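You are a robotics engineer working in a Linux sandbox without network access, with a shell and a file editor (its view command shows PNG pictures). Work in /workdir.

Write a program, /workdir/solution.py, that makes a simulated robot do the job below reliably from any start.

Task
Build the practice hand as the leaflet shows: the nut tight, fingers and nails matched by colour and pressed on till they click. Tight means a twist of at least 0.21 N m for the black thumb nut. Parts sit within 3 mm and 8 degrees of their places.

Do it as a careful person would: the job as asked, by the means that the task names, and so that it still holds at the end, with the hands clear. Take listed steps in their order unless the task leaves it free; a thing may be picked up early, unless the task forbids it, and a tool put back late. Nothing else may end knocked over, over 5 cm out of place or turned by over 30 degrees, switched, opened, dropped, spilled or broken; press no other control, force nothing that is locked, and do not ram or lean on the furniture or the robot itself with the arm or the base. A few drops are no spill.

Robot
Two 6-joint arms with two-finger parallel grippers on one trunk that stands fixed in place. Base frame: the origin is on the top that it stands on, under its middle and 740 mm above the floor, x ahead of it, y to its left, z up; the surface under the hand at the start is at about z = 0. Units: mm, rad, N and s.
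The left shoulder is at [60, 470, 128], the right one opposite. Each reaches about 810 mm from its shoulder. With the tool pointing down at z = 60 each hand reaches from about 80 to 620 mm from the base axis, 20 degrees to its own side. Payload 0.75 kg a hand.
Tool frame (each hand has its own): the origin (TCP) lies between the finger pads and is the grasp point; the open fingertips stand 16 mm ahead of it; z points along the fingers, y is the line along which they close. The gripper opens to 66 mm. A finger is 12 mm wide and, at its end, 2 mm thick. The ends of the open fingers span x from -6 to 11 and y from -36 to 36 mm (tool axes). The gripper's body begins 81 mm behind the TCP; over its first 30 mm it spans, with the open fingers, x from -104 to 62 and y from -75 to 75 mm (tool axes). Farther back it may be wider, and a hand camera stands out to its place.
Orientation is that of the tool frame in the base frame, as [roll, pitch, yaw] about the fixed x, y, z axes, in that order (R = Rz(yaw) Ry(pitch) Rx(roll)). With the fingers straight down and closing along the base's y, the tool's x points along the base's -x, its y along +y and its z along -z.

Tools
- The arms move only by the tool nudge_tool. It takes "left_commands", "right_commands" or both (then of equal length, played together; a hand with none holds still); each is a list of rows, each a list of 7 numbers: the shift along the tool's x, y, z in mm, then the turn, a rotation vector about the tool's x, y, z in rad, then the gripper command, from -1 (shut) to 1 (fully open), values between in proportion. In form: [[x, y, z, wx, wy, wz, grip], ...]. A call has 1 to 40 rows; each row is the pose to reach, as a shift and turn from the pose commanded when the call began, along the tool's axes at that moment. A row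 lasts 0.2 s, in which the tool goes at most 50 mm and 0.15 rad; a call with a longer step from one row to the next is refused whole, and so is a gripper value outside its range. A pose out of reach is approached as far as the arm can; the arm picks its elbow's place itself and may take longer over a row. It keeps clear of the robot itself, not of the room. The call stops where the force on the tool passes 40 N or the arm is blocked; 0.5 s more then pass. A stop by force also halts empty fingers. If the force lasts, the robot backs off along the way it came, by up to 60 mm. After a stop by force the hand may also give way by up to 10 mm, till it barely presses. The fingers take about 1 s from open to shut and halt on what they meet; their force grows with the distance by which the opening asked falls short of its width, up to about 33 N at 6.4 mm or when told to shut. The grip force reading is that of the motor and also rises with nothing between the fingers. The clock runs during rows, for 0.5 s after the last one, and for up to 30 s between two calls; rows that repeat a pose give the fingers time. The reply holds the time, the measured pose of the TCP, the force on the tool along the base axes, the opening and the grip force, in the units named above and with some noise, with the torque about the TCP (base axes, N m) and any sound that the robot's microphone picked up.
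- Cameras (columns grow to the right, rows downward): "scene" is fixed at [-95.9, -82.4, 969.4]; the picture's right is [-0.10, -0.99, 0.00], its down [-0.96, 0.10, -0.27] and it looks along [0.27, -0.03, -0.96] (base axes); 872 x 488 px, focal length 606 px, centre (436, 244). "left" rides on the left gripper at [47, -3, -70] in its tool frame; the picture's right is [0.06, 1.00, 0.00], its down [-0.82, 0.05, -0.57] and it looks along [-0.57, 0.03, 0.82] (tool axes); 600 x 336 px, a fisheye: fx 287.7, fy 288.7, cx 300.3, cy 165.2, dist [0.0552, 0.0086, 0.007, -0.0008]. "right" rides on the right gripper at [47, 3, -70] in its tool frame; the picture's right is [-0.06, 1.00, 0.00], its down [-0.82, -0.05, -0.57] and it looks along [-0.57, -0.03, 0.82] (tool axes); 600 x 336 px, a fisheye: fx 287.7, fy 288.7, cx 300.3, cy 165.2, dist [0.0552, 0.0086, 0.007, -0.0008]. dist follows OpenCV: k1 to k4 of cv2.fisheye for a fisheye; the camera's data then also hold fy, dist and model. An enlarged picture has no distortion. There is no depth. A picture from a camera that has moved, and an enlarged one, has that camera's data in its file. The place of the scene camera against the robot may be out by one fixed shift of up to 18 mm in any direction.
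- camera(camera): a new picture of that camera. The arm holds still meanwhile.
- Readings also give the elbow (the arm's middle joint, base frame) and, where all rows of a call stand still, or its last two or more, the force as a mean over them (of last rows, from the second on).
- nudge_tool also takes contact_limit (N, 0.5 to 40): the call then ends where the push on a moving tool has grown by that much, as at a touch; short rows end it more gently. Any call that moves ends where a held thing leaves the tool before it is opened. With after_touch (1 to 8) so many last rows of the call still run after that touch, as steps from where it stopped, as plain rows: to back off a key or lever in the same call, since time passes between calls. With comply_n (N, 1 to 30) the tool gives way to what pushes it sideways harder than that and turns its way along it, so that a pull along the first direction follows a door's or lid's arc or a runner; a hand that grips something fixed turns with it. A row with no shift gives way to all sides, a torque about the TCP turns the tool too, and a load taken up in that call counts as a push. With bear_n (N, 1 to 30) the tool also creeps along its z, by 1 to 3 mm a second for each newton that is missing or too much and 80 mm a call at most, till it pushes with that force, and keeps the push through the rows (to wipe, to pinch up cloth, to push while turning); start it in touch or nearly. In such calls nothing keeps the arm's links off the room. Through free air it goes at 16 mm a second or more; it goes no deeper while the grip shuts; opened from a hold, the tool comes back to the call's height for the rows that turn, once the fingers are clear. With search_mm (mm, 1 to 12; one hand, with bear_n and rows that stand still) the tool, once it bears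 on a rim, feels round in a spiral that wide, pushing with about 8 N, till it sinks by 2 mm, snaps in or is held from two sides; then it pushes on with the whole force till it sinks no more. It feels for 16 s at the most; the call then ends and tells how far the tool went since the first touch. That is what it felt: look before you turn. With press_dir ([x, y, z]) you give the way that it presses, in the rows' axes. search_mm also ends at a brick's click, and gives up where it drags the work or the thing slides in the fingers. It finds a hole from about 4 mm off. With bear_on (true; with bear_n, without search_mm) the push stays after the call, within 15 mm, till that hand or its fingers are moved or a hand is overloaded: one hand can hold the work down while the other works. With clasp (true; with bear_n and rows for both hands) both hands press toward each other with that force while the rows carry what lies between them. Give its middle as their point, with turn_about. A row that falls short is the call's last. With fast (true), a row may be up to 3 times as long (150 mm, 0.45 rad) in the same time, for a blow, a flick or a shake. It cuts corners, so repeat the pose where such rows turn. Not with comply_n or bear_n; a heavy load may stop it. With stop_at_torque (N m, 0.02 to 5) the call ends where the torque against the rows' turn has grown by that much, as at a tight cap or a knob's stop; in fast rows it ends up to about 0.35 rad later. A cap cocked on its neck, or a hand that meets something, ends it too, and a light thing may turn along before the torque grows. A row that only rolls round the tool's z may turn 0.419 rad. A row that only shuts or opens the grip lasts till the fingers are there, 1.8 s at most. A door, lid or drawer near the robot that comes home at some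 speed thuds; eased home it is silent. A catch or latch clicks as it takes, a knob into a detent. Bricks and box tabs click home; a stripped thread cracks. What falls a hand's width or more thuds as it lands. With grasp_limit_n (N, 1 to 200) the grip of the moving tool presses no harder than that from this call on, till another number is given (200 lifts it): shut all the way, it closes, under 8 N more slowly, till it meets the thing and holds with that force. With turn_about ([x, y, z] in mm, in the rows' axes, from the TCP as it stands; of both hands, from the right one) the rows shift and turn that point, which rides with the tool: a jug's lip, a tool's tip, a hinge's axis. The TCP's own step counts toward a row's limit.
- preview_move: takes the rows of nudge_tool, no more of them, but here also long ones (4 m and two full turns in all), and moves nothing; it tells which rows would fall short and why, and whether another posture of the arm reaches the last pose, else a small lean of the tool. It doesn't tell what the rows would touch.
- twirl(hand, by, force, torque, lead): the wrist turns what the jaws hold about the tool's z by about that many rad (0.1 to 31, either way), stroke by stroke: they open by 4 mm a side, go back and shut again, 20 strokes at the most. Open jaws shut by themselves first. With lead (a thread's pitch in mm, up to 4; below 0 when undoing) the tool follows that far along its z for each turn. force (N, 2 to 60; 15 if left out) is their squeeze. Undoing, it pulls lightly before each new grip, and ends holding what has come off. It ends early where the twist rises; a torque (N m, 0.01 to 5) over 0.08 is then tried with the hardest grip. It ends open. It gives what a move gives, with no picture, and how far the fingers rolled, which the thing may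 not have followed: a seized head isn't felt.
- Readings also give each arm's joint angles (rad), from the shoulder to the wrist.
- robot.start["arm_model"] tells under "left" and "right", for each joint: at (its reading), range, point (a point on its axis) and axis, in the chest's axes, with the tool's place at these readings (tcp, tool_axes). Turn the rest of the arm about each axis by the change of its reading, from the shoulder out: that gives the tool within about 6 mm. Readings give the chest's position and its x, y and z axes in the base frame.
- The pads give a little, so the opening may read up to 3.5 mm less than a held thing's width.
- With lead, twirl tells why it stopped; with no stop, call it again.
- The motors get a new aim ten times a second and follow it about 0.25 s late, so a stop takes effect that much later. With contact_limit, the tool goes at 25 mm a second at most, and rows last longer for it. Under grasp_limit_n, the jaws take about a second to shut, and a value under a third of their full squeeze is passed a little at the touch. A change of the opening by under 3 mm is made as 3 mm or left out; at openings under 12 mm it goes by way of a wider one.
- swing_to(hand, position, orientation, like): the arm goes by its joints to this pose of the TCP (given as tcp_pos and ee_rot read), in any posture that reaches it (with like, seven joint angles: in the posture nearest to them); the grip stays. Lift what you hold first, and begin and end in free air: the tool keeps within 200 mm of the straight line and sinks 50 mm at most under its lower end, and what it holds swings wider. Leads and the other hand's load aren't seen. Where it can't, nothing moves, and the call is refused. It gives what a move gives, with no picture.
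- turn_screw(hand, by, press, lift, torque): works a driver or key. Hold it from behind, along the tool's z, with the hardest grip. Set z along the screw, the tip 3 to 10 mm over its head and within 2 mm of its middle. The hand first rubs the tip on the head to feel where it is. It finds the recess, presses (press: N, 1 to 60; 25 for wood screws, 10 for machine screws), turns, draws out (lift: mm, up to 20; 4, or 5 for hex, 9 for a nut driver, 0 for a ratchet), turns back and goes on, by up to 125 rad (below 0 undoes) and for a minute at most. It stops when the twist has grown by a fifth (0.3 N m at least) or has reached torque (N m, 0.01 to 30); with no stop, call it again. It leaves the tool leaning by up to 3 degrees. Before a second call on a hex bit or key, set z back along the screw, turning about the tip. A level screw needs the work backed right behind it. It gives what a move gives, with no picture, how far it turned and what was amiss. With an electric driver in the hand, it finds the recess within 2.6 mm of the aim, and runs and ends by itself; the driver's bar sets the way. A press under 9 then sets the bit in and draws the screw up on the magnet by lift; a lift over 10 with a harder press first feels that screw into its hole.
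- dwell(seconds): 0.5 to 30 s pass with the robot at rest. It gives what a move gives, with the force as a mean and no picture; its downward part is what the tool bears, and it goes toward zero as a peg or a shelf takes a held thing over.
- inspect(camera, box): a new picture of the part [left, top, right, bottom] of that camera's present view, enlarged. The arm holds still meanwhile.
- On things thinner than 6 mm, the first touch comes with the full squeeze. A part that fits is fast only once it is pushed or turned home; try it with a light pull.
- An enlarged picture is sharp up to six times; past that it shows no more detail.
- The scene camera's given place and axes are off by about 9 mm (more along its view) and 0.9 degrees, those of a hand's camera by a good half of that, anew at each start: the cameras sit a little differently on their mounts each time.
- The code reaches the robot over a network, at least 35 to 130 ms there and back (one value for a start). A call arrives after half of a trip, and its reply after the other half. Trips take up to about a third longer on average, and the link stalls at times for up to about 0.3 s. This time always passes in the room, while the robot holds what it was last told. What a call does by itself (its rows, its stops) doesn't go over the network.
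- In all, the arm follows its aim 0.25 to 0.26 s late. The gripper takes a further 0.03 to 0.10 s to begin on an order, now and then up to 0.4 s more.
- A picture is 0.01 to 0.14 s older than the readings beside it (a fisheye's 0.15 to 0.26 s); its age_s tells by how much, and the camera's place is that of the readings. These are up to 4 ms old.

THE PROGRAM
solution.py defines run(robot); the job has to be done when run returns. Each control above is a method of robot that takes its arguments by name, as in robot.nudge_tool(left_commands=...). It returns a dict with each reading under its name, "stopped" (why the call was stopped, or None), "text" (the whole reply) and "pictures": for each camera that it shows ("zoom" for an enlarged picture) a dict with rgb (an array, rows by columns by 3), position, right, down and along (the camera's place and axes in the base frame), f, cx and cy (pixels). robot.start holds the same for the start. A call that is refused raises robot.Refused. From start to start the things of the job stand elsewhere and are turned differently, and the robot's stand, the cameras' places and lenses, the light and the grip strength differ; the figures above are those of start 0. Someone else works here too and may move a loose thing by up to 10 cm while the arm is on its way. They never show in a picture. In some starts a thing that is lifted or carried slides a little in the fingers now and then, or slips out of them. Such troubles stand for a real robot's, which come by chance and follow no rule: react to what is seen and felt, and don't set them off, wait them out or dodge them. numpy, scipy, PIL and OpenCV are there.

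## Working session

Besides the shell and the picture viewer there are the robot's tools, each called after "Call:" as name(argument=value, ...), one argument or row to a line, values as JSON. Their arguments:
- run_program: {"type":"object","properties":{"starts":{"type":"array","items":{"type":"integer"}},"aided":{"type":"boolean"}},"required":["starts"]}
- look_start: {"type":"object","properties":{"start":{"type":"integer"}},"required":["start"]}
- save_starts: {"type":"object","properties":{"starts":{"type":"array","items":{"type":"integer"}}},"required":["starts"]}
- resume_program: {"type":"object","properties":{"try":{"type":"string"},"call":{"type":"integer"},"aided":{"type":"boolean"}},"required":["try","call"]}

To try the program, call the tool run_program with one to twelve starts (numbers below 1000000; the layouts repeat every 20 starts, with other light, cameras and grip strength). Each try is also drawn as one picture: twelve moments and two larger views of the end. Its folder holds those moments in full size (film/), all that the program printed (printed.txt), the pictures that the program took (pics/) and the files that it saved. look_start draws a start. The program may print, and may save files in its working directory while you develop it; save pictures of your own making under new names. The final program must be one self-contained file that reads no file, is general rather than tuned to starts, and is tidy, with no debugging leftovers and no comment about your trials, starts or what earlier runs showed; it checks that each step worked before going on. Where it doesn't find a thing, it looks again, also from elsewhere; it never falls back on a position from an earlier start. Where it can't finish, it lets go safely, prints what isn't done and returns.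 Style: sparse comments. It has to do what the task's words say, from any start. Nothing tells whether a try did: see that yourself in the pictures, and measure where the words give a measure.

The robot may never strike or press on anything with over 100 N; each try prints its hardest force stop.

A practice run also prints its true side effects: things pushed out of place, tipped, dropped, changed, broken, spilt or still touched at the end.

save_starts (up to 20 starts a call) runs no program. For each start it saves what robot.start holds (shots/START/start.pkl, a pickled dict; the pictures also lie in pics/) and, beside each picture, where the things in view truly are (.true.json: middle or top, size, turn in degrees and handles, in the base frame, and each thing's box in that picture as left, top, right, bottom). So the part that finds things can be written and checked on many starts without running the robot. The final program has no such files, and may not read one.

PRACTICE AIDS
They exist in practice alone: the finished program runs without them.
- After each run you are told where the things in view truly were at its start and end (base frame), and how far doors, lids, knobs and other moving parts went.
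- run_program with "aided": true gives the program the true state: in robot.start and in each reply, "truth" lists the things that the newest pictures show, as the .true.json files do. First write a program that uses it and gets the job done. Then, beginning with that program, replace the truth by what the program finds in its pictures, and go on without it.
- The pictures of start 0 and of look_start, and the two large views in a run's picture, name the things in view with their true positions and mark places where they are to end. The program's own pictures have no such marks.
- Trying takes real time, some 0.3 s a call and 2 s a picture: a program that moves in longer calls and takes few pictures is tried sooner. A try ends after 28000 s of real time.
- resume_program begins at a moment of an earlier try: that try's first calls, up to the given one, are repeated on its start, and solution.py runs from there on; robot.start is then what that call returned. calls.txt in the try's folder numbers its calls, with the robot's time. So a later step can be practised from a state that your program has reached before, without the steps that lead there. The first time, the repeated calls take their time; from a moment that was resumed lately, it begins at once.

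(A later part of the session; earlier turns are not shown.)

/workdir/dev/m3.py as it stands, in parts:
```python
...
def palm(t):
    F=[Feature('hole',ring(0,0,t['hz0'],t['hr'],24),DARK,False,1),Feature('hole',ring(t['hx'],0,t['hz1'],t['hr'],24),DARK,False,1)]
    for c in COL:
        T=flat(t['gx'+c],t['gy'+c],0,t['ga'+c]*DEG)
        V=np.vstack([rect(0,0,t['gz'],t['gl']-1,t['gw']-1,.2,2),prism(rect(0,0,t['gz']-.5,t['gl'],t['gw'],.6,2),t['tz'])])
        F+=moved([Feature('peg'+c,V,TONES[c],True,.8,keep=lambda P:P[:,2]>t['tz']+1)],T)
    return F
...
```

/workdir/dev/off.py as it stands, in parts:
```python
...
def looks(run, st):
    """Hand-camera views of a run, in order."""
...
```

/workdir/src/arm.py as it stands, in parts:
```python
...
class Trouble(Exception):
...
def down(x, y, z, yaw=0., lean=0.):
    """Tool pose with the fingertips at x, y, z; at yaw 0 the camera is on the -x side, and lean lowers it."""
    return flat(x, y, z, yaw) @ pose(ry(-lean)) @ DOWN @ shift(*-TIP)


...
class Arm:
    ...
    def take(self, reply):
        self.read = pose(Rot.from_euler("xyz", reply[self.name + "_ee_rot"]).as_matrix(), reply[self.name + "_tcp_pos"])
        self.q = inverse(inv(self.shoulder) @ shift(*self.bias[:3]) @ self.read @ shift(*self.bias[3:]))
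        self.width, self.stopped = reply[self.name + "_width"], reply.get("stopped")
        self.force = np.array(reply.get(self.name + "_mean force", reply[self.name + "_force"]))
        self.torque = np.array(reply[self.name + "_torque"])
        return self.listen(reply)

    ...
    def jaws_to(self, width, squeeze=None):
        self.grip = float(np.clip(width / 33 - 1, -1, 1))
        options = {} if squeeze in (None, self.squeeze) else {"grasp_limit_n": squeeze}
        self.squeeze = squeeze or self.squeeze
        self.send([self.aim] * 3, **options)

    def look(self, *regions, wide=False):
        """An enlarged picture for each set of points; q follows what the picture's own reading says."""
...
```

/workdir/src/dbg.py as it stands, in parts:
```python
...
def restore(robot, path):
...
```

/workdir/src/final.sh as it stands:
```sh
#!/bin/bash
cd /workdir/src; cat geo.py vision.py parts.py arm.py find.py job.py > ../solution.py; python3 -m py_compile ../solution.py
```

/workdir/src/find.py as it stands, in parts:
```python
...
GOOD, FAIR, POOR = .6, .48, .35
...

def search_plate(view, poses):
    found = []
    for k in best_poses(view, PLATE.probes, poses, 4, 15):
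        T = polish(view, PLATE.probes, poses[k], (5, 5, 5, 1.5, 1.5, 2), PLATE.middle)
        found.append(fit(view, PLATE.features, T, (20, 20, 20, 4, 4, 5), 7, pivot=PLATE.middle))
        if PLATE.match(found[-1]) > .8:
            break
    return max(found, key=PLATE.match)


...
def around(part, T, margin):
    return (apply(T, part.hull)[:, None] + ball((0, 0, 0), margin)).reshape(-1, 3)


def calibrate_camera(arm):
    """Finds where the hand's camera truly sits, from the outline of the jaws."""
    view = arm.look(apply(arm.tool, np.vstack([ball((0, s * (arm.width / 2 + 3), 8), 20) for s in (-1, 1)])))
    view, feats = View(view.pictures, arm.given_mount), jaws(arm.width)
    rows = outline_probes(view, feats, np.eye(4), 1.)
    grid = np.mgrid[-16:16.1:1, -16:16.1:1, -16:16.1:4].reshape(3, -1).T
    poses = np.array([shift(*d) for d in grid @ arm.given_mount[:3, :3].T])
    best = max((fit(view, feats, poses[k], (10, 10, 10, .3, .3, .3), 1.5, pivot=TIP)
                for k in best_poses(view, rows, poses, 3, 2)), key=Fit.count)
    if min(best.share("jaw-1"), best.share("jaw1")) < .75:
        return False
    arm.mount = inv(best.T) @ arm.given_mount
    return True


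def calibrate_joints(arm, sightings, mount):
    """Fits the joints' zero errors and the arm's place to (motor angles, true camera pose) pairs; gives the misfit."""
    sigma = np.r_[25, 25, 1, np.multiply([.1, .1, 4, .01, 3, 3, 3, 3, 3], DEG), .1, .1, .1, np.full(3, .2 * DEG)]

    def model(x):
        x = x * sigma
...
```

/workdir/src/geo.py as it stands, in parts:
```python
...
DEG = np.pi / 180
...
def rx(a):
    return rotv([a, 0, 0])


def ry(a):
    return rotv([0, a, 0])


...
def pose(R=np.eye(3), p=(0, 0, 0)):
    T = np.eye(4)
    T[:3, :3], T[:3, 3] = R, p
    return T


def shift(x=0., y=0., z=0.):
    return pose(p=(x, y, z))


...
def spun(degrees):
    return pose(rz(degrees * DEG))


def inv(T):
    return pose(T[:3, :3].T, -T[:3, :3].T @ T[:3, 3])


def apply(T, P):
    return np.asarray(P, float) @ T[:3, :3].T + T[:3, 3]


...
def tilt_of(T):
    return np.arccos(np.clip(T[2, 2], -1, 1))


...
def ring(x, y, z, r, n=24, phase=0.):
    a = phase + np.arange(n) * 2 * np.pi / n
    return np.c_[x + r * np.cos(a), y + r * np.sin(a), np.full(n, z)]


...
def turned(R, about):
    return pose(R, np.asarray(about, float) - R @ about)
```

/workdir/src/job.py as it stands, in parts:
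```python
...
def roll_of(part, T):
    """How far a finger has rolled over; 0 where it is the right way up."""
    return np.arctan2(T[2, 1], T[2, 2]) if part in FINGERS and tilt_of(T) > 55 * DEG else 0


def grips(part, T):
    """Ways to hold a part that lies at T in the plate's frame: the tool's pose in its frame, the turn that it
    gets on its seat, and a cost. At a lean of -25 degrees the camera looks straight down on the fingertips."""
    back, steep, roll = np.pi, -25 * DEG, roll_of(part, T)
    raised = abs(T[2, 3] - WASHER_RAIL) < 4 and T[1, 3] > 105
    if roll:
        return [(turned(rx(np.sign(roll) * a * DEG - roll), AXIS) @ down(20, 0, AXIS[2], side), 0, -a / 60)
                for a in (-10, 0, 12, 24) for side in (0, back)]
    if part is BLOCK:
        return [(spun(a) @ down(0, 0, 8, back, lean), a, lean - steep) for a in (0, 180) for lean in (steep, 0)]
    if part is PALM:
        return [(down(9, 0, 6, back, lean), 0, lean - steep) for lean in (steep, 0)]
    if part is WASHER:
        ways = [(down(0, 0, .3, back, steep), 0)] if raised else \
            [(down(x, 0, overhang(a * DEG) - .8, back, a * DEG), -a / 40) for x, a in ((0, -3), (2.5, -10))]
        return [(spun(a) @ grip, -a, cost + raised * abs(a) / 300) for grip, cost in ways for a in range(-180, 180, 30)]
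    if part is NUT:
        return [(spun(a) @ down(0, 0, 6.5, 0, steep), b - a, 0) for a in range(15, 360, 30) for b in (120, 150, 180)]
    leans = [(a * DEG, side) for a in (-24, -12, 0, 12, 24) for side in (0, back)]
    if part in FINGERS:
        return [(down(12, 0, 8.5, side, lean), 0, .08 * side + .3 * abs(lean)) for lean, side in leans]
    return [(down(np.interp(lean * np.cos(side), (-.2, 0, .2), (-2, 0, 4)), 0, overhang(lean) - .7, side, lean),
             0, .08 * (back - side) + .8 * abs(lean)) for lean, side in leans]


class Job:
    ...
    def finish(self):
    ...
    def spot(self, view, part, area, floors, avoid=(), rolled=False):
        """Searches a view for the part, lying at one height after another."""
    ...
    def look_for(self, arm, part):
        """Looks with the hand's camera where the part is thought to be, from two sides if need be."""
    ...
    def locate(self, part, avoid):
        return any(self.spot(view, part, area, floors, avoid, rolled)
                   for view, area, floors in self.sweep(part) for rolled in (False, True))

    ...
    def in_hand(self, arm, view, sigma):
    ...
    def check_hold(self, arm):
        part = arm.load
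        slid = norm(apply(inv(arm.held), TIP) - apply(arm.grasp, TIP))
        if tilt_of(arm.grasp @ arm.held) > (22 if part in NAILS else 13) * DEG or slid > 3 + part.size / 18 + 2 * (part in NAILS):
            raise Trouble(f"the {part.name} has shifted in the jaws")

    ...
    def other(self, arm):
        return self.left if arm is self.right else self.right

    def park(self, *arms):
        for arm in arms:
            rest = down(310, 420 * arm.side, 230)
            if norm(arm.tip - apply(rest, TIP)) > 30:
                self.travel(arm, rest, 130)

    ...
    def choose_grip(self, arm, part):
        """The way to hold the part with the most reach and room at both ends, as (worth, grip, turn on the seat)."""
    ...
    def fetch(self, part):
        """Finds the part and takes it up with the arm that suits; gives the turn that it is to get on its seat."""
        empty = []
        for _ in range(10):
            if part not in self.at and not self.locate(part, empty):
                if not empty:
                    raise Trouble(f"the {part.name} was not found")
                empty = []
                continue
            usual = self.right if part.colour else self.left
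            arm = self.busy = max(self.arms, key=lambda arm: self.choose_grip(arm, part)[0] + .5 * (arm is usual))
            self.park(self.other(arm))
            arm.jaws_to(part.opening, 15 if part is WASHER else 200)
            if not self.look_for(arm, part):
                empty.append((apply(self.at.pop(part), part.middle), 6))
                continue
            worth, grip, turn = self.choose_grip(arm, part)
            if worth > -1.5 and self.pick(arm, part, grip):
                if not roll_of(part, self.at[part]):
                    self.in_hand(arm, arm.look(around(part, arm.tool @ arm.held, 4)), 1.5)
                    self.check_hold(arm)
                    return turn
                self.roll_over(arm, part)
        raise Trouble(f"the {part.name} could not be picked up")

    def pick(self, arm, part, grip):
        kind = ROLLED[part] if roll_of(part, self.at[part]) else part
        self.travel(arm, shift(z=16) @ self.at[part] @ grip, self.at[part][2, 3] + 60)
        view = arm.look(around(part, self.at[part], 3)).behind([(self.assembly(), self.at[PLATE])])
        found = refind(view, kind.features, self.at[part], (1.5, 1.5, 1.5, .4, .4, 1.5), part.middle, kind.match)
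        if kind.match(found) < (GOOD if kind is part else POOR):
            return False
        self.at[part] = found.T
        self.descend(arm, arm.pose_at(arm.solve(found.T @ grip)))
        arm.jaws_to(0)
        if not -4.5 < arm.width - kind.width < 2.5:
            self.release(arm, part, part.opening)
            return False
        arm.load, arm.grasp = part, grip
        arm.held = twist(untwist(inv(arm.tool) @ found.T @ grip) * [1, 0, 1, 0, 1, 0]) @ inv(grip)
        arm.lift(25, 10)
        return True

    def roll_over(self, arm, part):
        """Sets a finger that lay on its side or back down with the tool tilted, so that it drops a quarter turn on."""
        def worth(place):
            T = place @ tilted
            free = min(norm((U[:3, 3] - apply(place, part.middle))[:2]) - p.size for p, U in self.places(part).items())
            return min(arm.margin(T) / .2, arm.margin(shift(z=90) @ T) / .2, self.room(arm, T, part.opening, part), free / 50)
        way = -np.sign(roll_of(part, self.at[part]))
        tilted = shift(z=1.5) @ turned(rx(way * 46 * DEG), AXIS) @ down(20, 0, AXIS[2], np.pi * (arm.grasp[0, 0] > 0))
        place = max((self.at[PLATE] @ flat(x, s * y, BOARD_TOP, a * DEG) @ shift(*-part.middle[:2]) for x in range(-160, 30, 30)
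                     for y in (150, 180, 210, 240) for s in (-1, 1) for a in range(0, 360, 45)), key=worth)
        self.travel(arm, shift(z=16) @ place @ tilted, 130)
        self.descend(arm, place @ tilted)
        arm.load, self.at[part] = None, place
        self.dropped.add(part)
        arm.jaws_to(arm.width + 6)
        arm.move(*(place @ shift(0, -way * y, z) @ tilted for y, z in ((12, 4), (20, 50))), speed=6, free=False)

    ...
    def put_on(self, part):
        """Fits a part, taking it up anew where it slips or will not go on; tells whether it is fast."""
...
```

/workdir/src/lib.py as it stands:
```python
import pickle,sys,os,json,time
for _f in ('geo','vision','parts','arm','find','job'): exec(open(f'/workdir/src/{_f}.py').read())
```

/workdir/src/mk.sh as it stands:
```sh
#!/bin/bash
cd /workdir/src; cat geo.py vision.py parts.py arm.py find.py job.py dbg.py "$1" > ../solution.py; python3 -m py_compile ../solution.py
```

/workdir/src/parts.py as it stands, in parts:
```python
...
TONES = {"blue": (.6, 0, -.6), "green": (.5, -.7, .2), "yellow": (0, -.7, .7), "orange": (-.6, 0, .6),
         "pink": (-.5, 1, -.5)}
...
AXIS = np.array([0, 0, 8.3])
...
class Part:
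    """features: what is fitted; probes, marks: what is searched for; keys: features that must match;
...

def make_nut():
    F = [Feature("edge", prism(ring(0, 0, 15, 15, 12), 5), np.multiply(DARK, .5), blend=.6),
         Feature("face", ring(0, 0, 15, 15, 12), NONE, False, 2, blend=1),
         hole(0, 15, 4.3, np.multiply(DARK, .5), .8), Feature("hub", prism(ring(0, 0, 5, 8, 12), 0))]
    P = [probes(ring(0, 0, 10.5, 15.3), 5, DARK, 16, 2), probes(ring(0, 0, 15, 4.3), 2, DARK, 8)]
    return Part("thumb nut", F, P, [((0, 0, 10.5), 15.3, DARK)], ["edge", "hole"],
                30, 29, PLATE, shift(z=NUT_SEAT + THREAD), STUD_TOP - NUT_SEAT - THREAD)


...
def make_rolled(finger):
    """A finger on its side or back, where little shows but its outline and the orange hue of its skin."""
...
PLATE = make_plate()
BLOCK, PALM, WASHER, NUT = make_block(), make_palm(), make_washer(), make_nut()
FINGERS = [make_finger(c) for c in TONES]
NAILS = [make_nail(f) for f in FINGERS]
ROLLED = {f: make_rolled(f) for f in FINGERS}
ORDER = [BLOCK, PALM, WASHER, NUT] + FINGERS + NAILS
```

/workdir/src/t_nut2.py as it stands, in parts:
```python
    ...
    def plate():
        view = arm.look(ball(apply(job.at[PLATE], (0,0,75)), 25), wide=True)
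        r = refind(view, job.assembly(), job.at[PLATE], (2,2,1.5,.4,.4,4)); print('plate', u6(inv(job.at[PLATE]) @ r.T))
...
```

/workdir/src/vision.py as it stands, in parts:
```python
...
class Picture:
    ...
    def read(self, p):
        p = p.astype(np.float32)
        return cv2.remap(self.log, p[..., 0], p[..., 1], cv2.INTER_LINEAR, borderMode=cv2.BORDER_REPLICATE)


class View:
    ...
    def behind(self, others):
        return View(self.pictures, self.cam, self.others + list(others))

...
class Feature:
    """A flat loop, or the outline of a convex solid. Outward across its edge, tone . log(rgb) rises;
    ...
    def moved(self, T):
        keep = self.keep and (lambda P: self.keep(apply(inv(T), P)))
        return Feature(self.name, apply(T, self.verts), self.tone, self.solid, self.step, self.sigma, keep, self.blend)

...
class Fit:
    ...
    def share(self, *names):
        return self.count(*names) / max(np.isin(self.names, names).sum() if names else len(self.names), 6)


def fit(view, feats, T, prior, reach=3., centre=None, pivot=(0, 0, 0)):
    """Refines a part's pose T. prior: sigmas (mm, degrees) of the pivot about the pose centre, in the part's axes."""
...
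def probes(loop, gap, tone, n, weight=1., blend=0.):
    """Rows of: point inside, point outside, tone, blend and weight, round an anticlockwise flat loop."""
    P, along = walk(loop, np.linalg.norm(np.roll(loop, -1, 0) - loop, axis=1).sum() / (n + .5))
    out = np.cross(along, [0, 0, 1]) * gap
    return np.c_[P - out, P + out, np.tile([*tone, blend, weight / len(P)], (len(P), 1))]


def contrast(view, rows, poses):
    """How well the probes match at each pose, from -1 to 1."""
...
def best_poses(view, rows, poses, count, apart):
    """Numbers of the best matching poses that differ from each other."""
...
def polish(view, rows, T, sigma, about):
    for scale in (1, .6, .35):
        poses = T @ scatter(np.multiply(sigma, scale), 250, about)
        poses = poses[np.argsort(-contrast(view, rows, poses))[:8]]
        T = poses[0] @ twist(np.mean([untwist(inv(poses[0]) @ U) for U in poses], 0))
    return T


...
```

View /workdir/v/a.png

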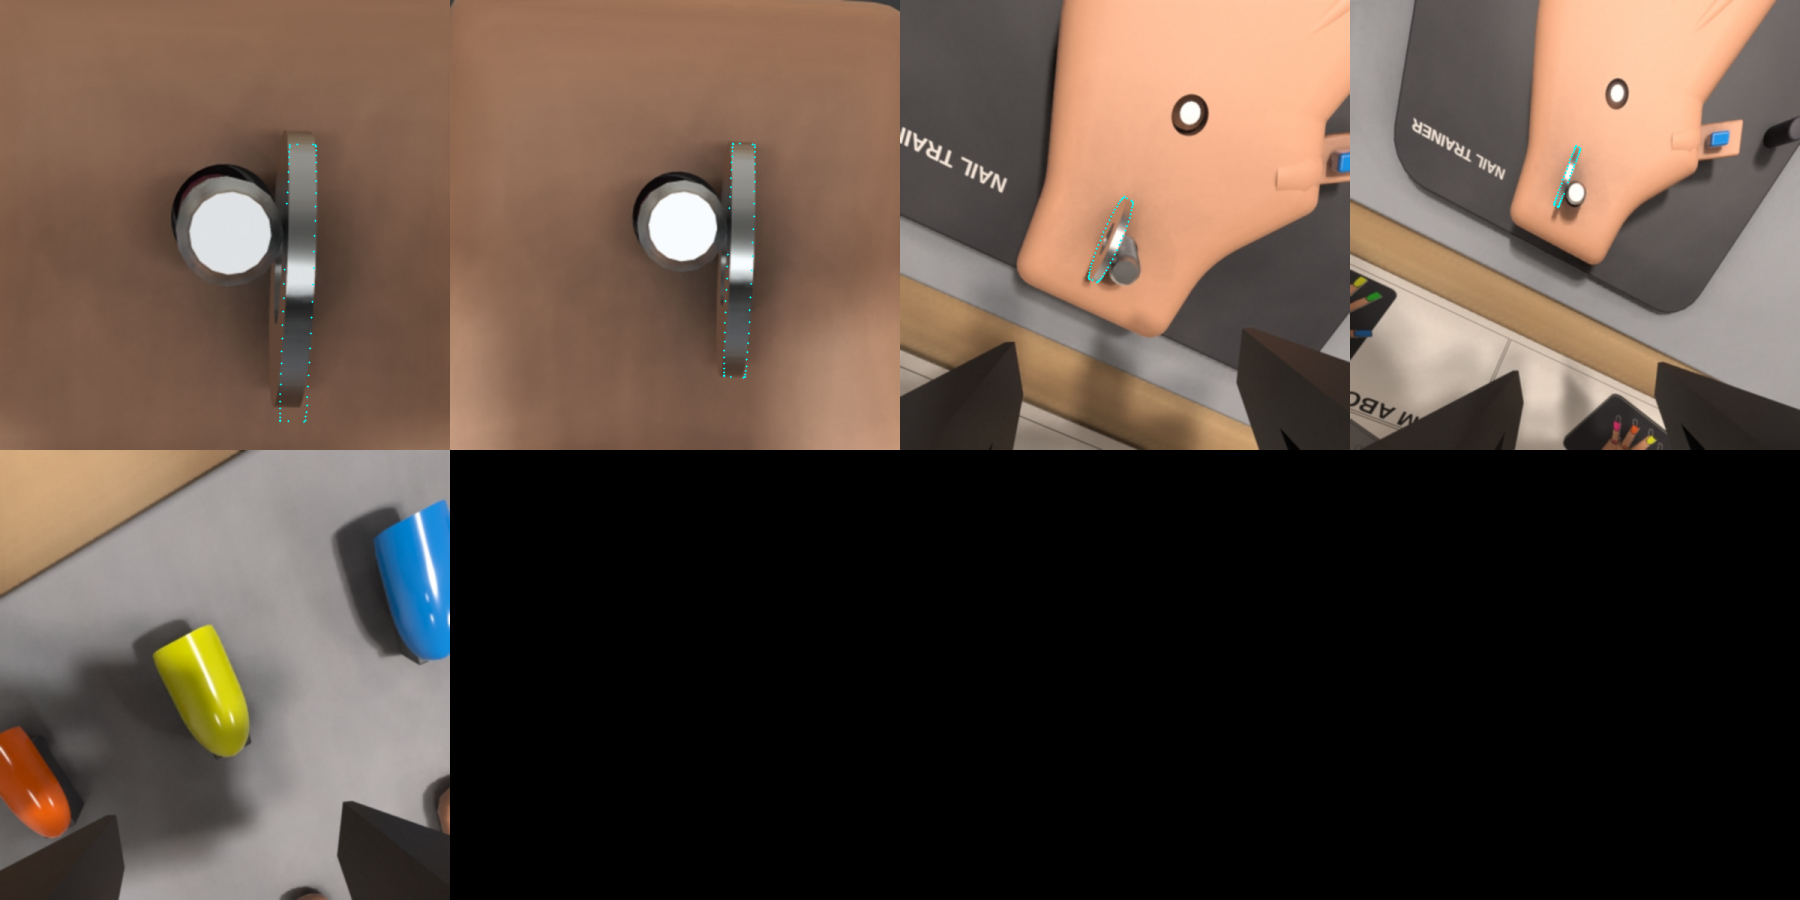

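```bash
cd /workdir/runs; grep -H "slipped out\|shifted in" */printed.txt | sed 's/\/printed.txt//' | sort | uniq -c; grep -l "left the tool" */notes.txt; ls -d */st_pink_nail.pkl | wc -l
```

```text
      1 050_start2:Once more: the palm slipped out.
      1 050_start6:Once more: the washer slipped out.
      1 050_start7:Once more: the orange finger has shifted in the jaws.
      1 050_start7:Once more: the orange finger slipped out.
      1 050_start7:Once more: the yellow finger slipped out.
      1 051_start14:Once more: the thumb nut has shifted in the jaws.
      1 051_start14:Once more: the washer has shifted in the jaws.
      1 051_start15:Once more: the yellow finger slipped out.
      1 051_start3:Once more: the washer slipped out.
      1 051_start8:Once more: the pink block has shifted in the jaws.
      1 057_start20:Once more: the pink block has shifted in the jaws.
      1 058_start23:Once more: the green finger has shifted in the jaws.
      1 058_start27:Once more: the blue finger has shifted in the jaws.
      1 058_start28:Once more: the washer slipped out.
      1 058_start38:Once more: the orange finger slipped out.
      1 058_start49:Once more: the washer has shifted in the jaws.
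048_start7/notes.txt
050_start2/notes.txt
050_start6/notes.txt
050_start7/notes.txt
051_start15/notes.txt
051_start3/notes.txt
058_start23/notes.txt
058_start28/notes.txt
058_start38/notes.txt
40
```

```bash
cd /workdir/src; python3 - <<'E'
s=open('parts.py').read()
s=s.replace('''def make_nut():''','''def make_leaning():
    """The washer on its rim, where little shows but that grey band against the palm."""
    rim, steel = ring(0, 0, 1, 11)[6:19], TONES["blue"]
    F = [Feature("edge", WASHER.features[0].verts, np.multiply(steel, .5), step=1.2, blend=.8)]
    P = [np.c_[rim, rim + [0, 0, z], np.tile([*steel, .3, 1 / len(rim)], (len(rim), 1))] for z in (-2.5, 2.5)]
    return Part(WASHER.name, F, P + [WASHER.probes[:12]], [], ["edge"], 0, WASHER.width)


def make_nut():''')
s=s.replace("ROLLED = {f: make_rolled(f) for f in FINGERS}","ROLLED = {WASHER: make_leaning(), **{f: make_rolled(f) for f in FINGERS}}")
open('parts.py','w').write(s)
s=open('find.py').read()
s=s.replace('''def search_plate(''','''def search_leaning(view, seat):
    """The best match of a washer that has missed its seat and leans on the stud, or None."""
    kind, found = ROLLED[WASHER], []
    poses = np.array([seat @ spun(a) @ pose(ry(t), (4 + 21 * np.cos(t), y, 0)) @ shift(-11)
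                      for a in range(0, 360, 8) for t in np.arange(40, 91, 5) * DEG for y in range(-6, 7, 2)])
    for k in best_poses(view, kind.probes, poses, 6, 4):
        T = polish(view, kind.probes, poses[k], (1.2, 1.2, 1.2, 4, 4, 4), kind.middle)
        result = fit(view, kind.features, T, (2, 2, 2, 5, 5, .1), 1.5, pivot=kind.middle)
        if result.share() > GOOD and contrast(view, kind.probes, result.T[None])[0] > .45:
            found.append(result)
    return max(found, key=Fit.share, default=None)


def search_plate(''')
open('find.py','w').write(s)
s=open('job.py').read()
s=s.replace('''    """How far a finger has rolled over; 0 where it is the right way up."""
    return''','''    """How far a finger or the washer has rolled over; 0 where it is the right way up."""
    if part is WASHER and tilt_of(T) > 35 * DEG:
        return tilt_of(T)
    return''')
s=s.replace('''    if roll:
        return [(turned''','''    if roll and part is WASHER:
        return [(inv(T) @ down(*apply(T, part.middle) - [0, 0, 4], np.arctan2(-T[1, 2], -T[0, 2])), 0, 0)]
    if roll:
        return [(turned''')
s=s.replace('''                return True
        return any(self.spot(view, part, area, floors[:5], rolled=True) for view in views)
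''','''                return True
        for view in views * (part is WASHER):
            found = search_leaning(view, self.at[PLATE] @ part.home)
            if found:
                self.at[part] = found.T
                return True
        return any(self.spot(view, part, area, floors[:5], rolled=True) for view in views)
''')
s=s.replace('''        """Sets a finger that lay on its side or back down with the tool tilted, so that it drops a quarter turn on."""''',
'''        """Sets a part that lay on its side or back down with the tool tilted, so that it drops a quarter turn on."""''')
s=s.replace('''        way = -np.sign(roll_of(part, self.at[part]))
        tilted = shift(z=1.5) @ turned(rx(way * 46 * DEG), AXIS) @ down(20, 0, AXIS[2], np.pi * (arm.grasp[0, 0] > 0))
''','''        way, tilted = 0, down(0, 0, 8, 0, -25 * DEG)
        if part in FINGERS:
            way = -np.sign(roll_of(part, self.at[part]))
            tilted = shift(z=1.5) @ turned(rx(way * 46 * DEG), AXIS) @ down(20, 0, AXIS[2], np.pi * (arm.grasp[0, 0] > 0))
''')
old=s[s.index("        empty = []\n        for _ in range(10):"):s.index("    def pick(self")]
new='''        empty, misses = [], 0
        for _ in range(12):
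            if part not in self.at and not self.locate(part, empty):
                if not empty:
                    raise Trouble(f"the {part.name} was not found")
                empty = []
                continue
            usual = self.right if part.colour else self.left
            arm = self.busy = max(self.arms, key=lambda arm: self.choose_grip(arm, part)[0] + .5 * (arm is usual))
            self.park(self.other(arm))
            arm.jaws_to(part.opening, 15 if part is WASHER else 200)
            if misses > 2 or not self.look_for(arm, part):
                empty.append((apply(self.at.pop(part), part.middle), 6))
                misses = 0
                continue
            worth, grip, turn = self.choose_grip(arm, part)
            if worth < -1.5 or not self.pick(arm, part, grip):
                misses += 1
            elif roll_of(part, self.at[part]):
                self.roll_over(arm, part)
            else:
                self.in_hand(arm, arm.look(around(part, arm.tool @ arm.held, 4)), 1.5)
                self.check_hold(arm)
                return turn
        raise Trouble(f"the {part.name} could not be picked up")

'''
s=s.replace(old,new)
open('job.py','w').write(s)
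E
cd ../dev; cat > lw2.py <<'E'
exec(open('/workdir/dev/off.py').read())
import re
for run in ('058_start28','058_start21','058_start26','058_start32','057_start25','057_start37'):
    L,S=looks(run,run+'/st_washer.pkl'); plate=S['at']['plate']
    asm=[f.moved(T) for p,T in ((PLATE,np.eye(4)),(BLOCK,BLOCK.home),(PALM,PALM.home)) for f in p.features]
    out=[]
    for o in L:
        if not S['n']-14<o['call']<S['n']+55: continue
        v=o['view'].behind([(asm,plate)]); r=search_leaning(v,plate@WASHER.home)
        out.append((o['call'],r and round(float(r.share()),2)))
    print(run,S['n'],out)
E
python3 lw2.py
```

```text
058_start28 139 [(137, None), (146, None), (149, None), (157, None), (160, None), (164, None), (171, 0.73), (175, 0.75), (187, 0.73), (189, 0.96)]
058_start21 150 [(148, None), (157, None), (160, None), (170, None), (173, None), (180, None), (195, None), (204, None)]
058_start26 190 [(188, None), (199, None), (201, None), (203, None), (209, None), (213, None), (225, None), (228, None), (234, None)]
058_start32 164 [(162, None), (171, None), (174, None), (182, None), (185, None), (189, None), (197, None), (204, None), (216, None)]
057_start25 139 [(137, None), (146, None), (149, None), (161, None), (164, None), (169, None), (187, None)]
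057_start37 131 [(129, None), (138, None), (141, None), (151, None), (154, None), (165, None), (176, None), (185, None)]
```

```bash
cd /workdir/src; cat > t_lean.py <<'E'
def test(robot):
    job = restore(robot, '/workdir/runs/058_start28/st_washer.pkl')
    a = job.left; a.take(robot.start); a.aim = a.q + a.slack.mean(0); a.adrift = True; a.grip = 34 / 33 - 1; a.squeeze = 15
    job.dropped.add(WASHER); job.at[WASHER] = job.at[PLATE] @ shift(z=77)
    print(job.put_on(WASHER))
    job.finish()
E
./mk.sh t_lean.py; sed -n 168,173p ../runs/058_start28/calls.txt | cut -c1-150
```

```text
168 288.5 s nudge_tool
169 290.1 s nudge_tool
170 291.4 s nudge_tool
171 291.8 s inspect
172 291.9 s inspect
173 291.9 s inspect
```

Call:
resume_program(
  try="058_start28",
  call=170,
)

```text
start 28: the program ran to its end; ended at 482 s after 92 calls; force stops 0; side effects: none; picture: runs/059_start28/film.png
truly, at the start (base frame, mm): black trainer plate middle [240.0, -56.0, 44.0], turned -91.0 degrees; pink wrist block middle [35.0, 208.0, 10.0], turned 123.0 degrees; practice palm middle [296.0, 199.0, 19.0], turned 63.0 degrees; wrist washer middle [244.0, 79.0, 17.0], turned -91.0 degrees; black thumb nut middle [136.0, 82.0, 16.0], turned 139.0 degrees; practice thumb middle [292.0, -214.0, 16.0], turned 57.0 degrees; index finger middle [136.0, -220.0, 16.0], turned 23.0 degrees; middle finger middle [344.0, -227.0, 16.0], turned 7.0 degrees; ring finger middle [187.0, -222.0, 16.0], turned -9.0 degrees; little finger middle [240.0, -214.0, 16.0], turned -25.0 degrees; blue false nail middle [187.0, -317.0, 22.0], turned 57.0 degrees; green false nail middle [341.0, -319.0, 22.0], turned 23.0 degrees; yellow false nail middle [238.0, -316.0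, 22.0], turned 7.0 degrees; orange false nail middle [291.0, -317.0, 22.0], turned -9.0 degrees; pink false nail middle [135.0, -316.0, 22.0], turned -25.0 degrees; teal face towel middle [375.0, 419.0, 22.0], its own corners [[468.0, 492.0, 5.0], [379.0, 391.0, 3.0], [439.0, 387.0, 14.0], [277.0, 532.0, 3.0]], 24% lying open
truly, at the end (base frame, mm): black trainer plate middle [240.0, -56.0, 44.0], turned -91.0 degrees; pink wrist block middle [306.0, -56.0, 28.0], turned 89.0 degrees; practice palm middle [273.0, -48.0, 49.0], turned -91.0 degrees; wrist washer middle [324.0, -56.0, 61.0], turned -24.0 degrees; black thumb nut middle [136.0, 82.0, 16.0], turned 139.0 degrees; practice thumb middle [292.0, -214.0, 16.0], turned 57.0 degrees; index finger middle [136.0, -220.0, 16.0], turned 23.0 degrees; middle finger middle [344.0, -227.0, 16.0], turned 7.0 degrees; ring finger middle [187.0, -222.0, 16.0], turned -9.0 degrees; little finger middle [240.0, -214.0, 16.0], turned -25.0 degrees; blue false nail middle [187.0, -317.0, 22.0], turned 57.0 degrees; green false nail middle [341.0, -319.0, 22.0], turned 23.0 degrees; yellow false nail middle [238.0, -316.0, 22.0], turned 7.0 degrees; orange false nail middle [291.0, -317.0, 22.0], turned -9.0 degrees; pink false nail middle [135.0, -316.0, 22.0], turned -25.0 degrees; teal face towel middle [375.0, 419.0, 22.0], its own corners [[468.0, 492.0, 5.0], [379.0, 391.0, 3.0], [439.0, 387.0, 14.0], [277.0, 532.0, 3.0]], 24% lying open
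True
```

```bash
cd /workdir/runs; cat 059_start28/notes.txt | cut -c1-170 | grep -v "search washer floor.*None" | head -70; grep -i heard 059_start28/notes.txt
```

```text
== washer call 139 cpu 0 wall 252 [-0.32 -0.13  0.54  0.18 -0.21  0.19] [-0.06  0.46 -0.38  0.35  0.07  0.03]
  grip left 0.03 [-1.52  2.63 17.79] 10 60
  # 2 preview_move right hand would fall short: row 9, 10, 11, 12, 13 (row 9: the arm would meet the other arm; short by 14.0 mm and 0.017 rad; no clear posture reaches t
  grip right 0.91 [ 3.15  1.82 17.72] 3 150
  grip right 0.91 [ 3.15  1.82 17.72] 3 150
  ov8 search washer floor 62 (array([324.68, -72.99,  59.96]), -19.5, 0.0, 0, 0.49, False)
  grip right 0.99 [-12.06  -0.69  -1.42] 88 0
  ov17 washer 0.53 d [-0.31 -0.71 -0.87  0.    0.47 -0.03] edge 32/60
  settle True 6 [ 0.39 -0.58] [ 0.06  0.14 -0.06] [[-4, -31, -27, -2, 4, -7], [1, -10, -5, 5, 17, 1]]
    sink [321.28 -76.05  69.4 ] [2.4 4.7 4.3] 36.0
    sink [321.52 -75.93  68.89] [3.5 4.  4.1] 36.0
    sink [321.62 -75.92  68.59] [-0.3  2.2  3.1] 36.0
    sink [321.62 -75.49  67.38] [1.4 4.7 3.7] 36.0
  descend [0.57 0.51]
pick True washer 19.9 roll 88.55912115763881 tool tilt 0.26700184808036265
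  settle True 4 [ 0.16 -0.15] [-0.17  0.01  0.07] [[-3, -34, -18, 2, -6, -6], [2, -14, 6, 7, 11, 1]]
    sink [166.57 139.96  18.21] [-0.1  5.6  3.6] 19.9
    sink [166.58 139.85  17.81] [-0.9  1.1  4.4] 19.9
    sink [166.26 139.88  17.2 ] [-1.1 -3.5  3.4] 19.9
  descend [0.61 0.13]
rolled washer [-160.  210.    8.   -0.    0. -135.]
  # 42 preview_move left hand would fall short: row 9, 10, 11, 12, 13 (row 9: the arm would meet the other arm; short by 40.0 mm and 0.14 rad; no clear posture reaches th
  grip left 0.04 [ 1.52  2.63 17.79] 10 120
  grip right -2.2 [ 3.63  0.   17.72] 3 180
  grip left 0.04 [ 1.52  2.63 17.79] 10 120
  ov18 search washer floor 9 (array([160.99, 134.89,  18.21]), -7.9, 14.6, 15, 0.49, False)
  ov19 search washer floor 16 (array([160.98, 134.91,  18.4 ]), -5.1, 14.7, 15, 0.5, False)
  ov20 search washer floor 0 (array([160.61, 133.03,   8.21]), -0.7, 0.0, 0, 0.87, False)
  grip left 0.04 [-0.   -3.04 17.79] 10 -90
  ov21 washer 0.76 d [-0.11 -0.18  0.43 -0.01  0.05 -0.26] edge 48/60 hole 17/26
  settle True 3 [0.42 0.59] [-0.26 -0.05 -0.07] [[-2, -28, -12, -3, -1, -3], [5, 1, 1, 4, 8, 2]]
    sink [160.23 136.14  10.65] [ 0.6 -4.4  5.8] 36.9
  descend [2.08 0.72]
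  ov22 washer 0.83 d [ 0.1  -0.44  0.39  1.4  -0.19  0.09] edge 37/40 hole 18/26
picked washer left width 19.8 tip in part [-0.1   4.89  2.83] tilt 8.8 camera x 0.0
  ov23 washer 0.86 d [ 0.01 -0.03  0.05  0.43  0.35  0.17] edge 40/40 hole 17/26
  ov24 asm 0.72 d [-0.46 -0.03 -0.2   0.04 -0.08  0.03] edge 143/221 post 54/54 top 11/25 stud 7/17 pin 9/25 hole 28/28 peg 62/62 tab 26/39
  settle True 3 [ 0.38 -2.27] [0.28 0.16 0.01] [[-2, -44, -6, -1, -6, -2], [5, -7, 10, 5, 6, 2]]
  ov25 washer 0.89 d [ 0.01 -0.01  0.08  0.21  0.26  0.19] edge 40/40 hole 19/26
  ov26 asm 0.73 d [-0.09  0.08 -0.29  0.02  0.03 -0.02] edge 135/202 post 54/54 top 13/25 stud 7/19 pin 6/25 hole 28/28 peg 59/59 tab 24/36
  settle True 6 [ 0.38 -1.3 ] [ 0.14  0.15 -0.14] [[-2, -58, -2, -1, -16, -5], [5, -16, 18, 5, -1, 1]]
    sink [328.04 -71.62  76.66] [ 14.42 -30.41   3.71] 19.8
    sink [328.23 -71.74  65.46] [ 13.65 -29.23   2.48] 19.8
  lower -2.1 [ 13.65 -29.23   2.48]
  ov27 asm 0.74 d [-0.02  0.03 -0.32  0.12 -0.01 -0.01] edge 164/248 post 87/87 top 26/40 stud 9/31 pin 3/25 hole 28/28 peg 88/88 tab 59/78
  ov28 washer 0.95 d [-0.6  -0.06 -0.06  2.57  0.77 -0.46] edge 55/55 hole 7/10
offset washer [-0.62 -0.02 -0.06  2.57  0.77 -0.46] clicked False
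== end call 224 cpu 14 wall 432 [-0.3  -0.14  0.46  0.22 -0.19  0.11] [-0.01  0.41 -0.28  0.3   0.16  0.13]
```

View /workdir/runs/059_start28/film.png

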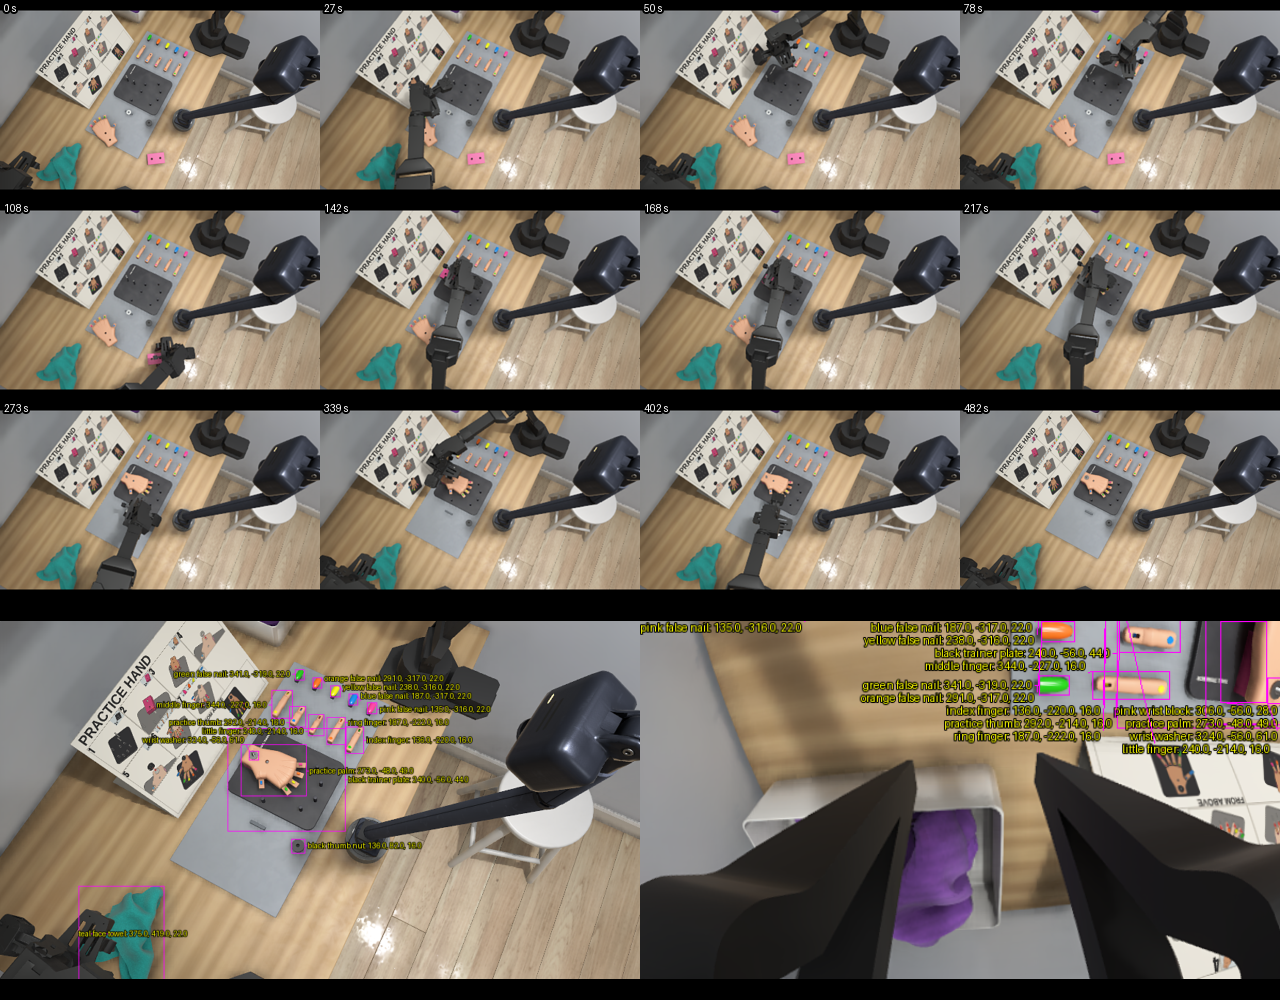

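```bash
cd /workdir/src; for f in geo vision parts arm find job; do cp $f.py ${f}_v9.py; done; ./mk.sh t_none.py; df -h /workdir | tail -1
```

```text
/dev/vda        252G   11G   72G  13% /
```

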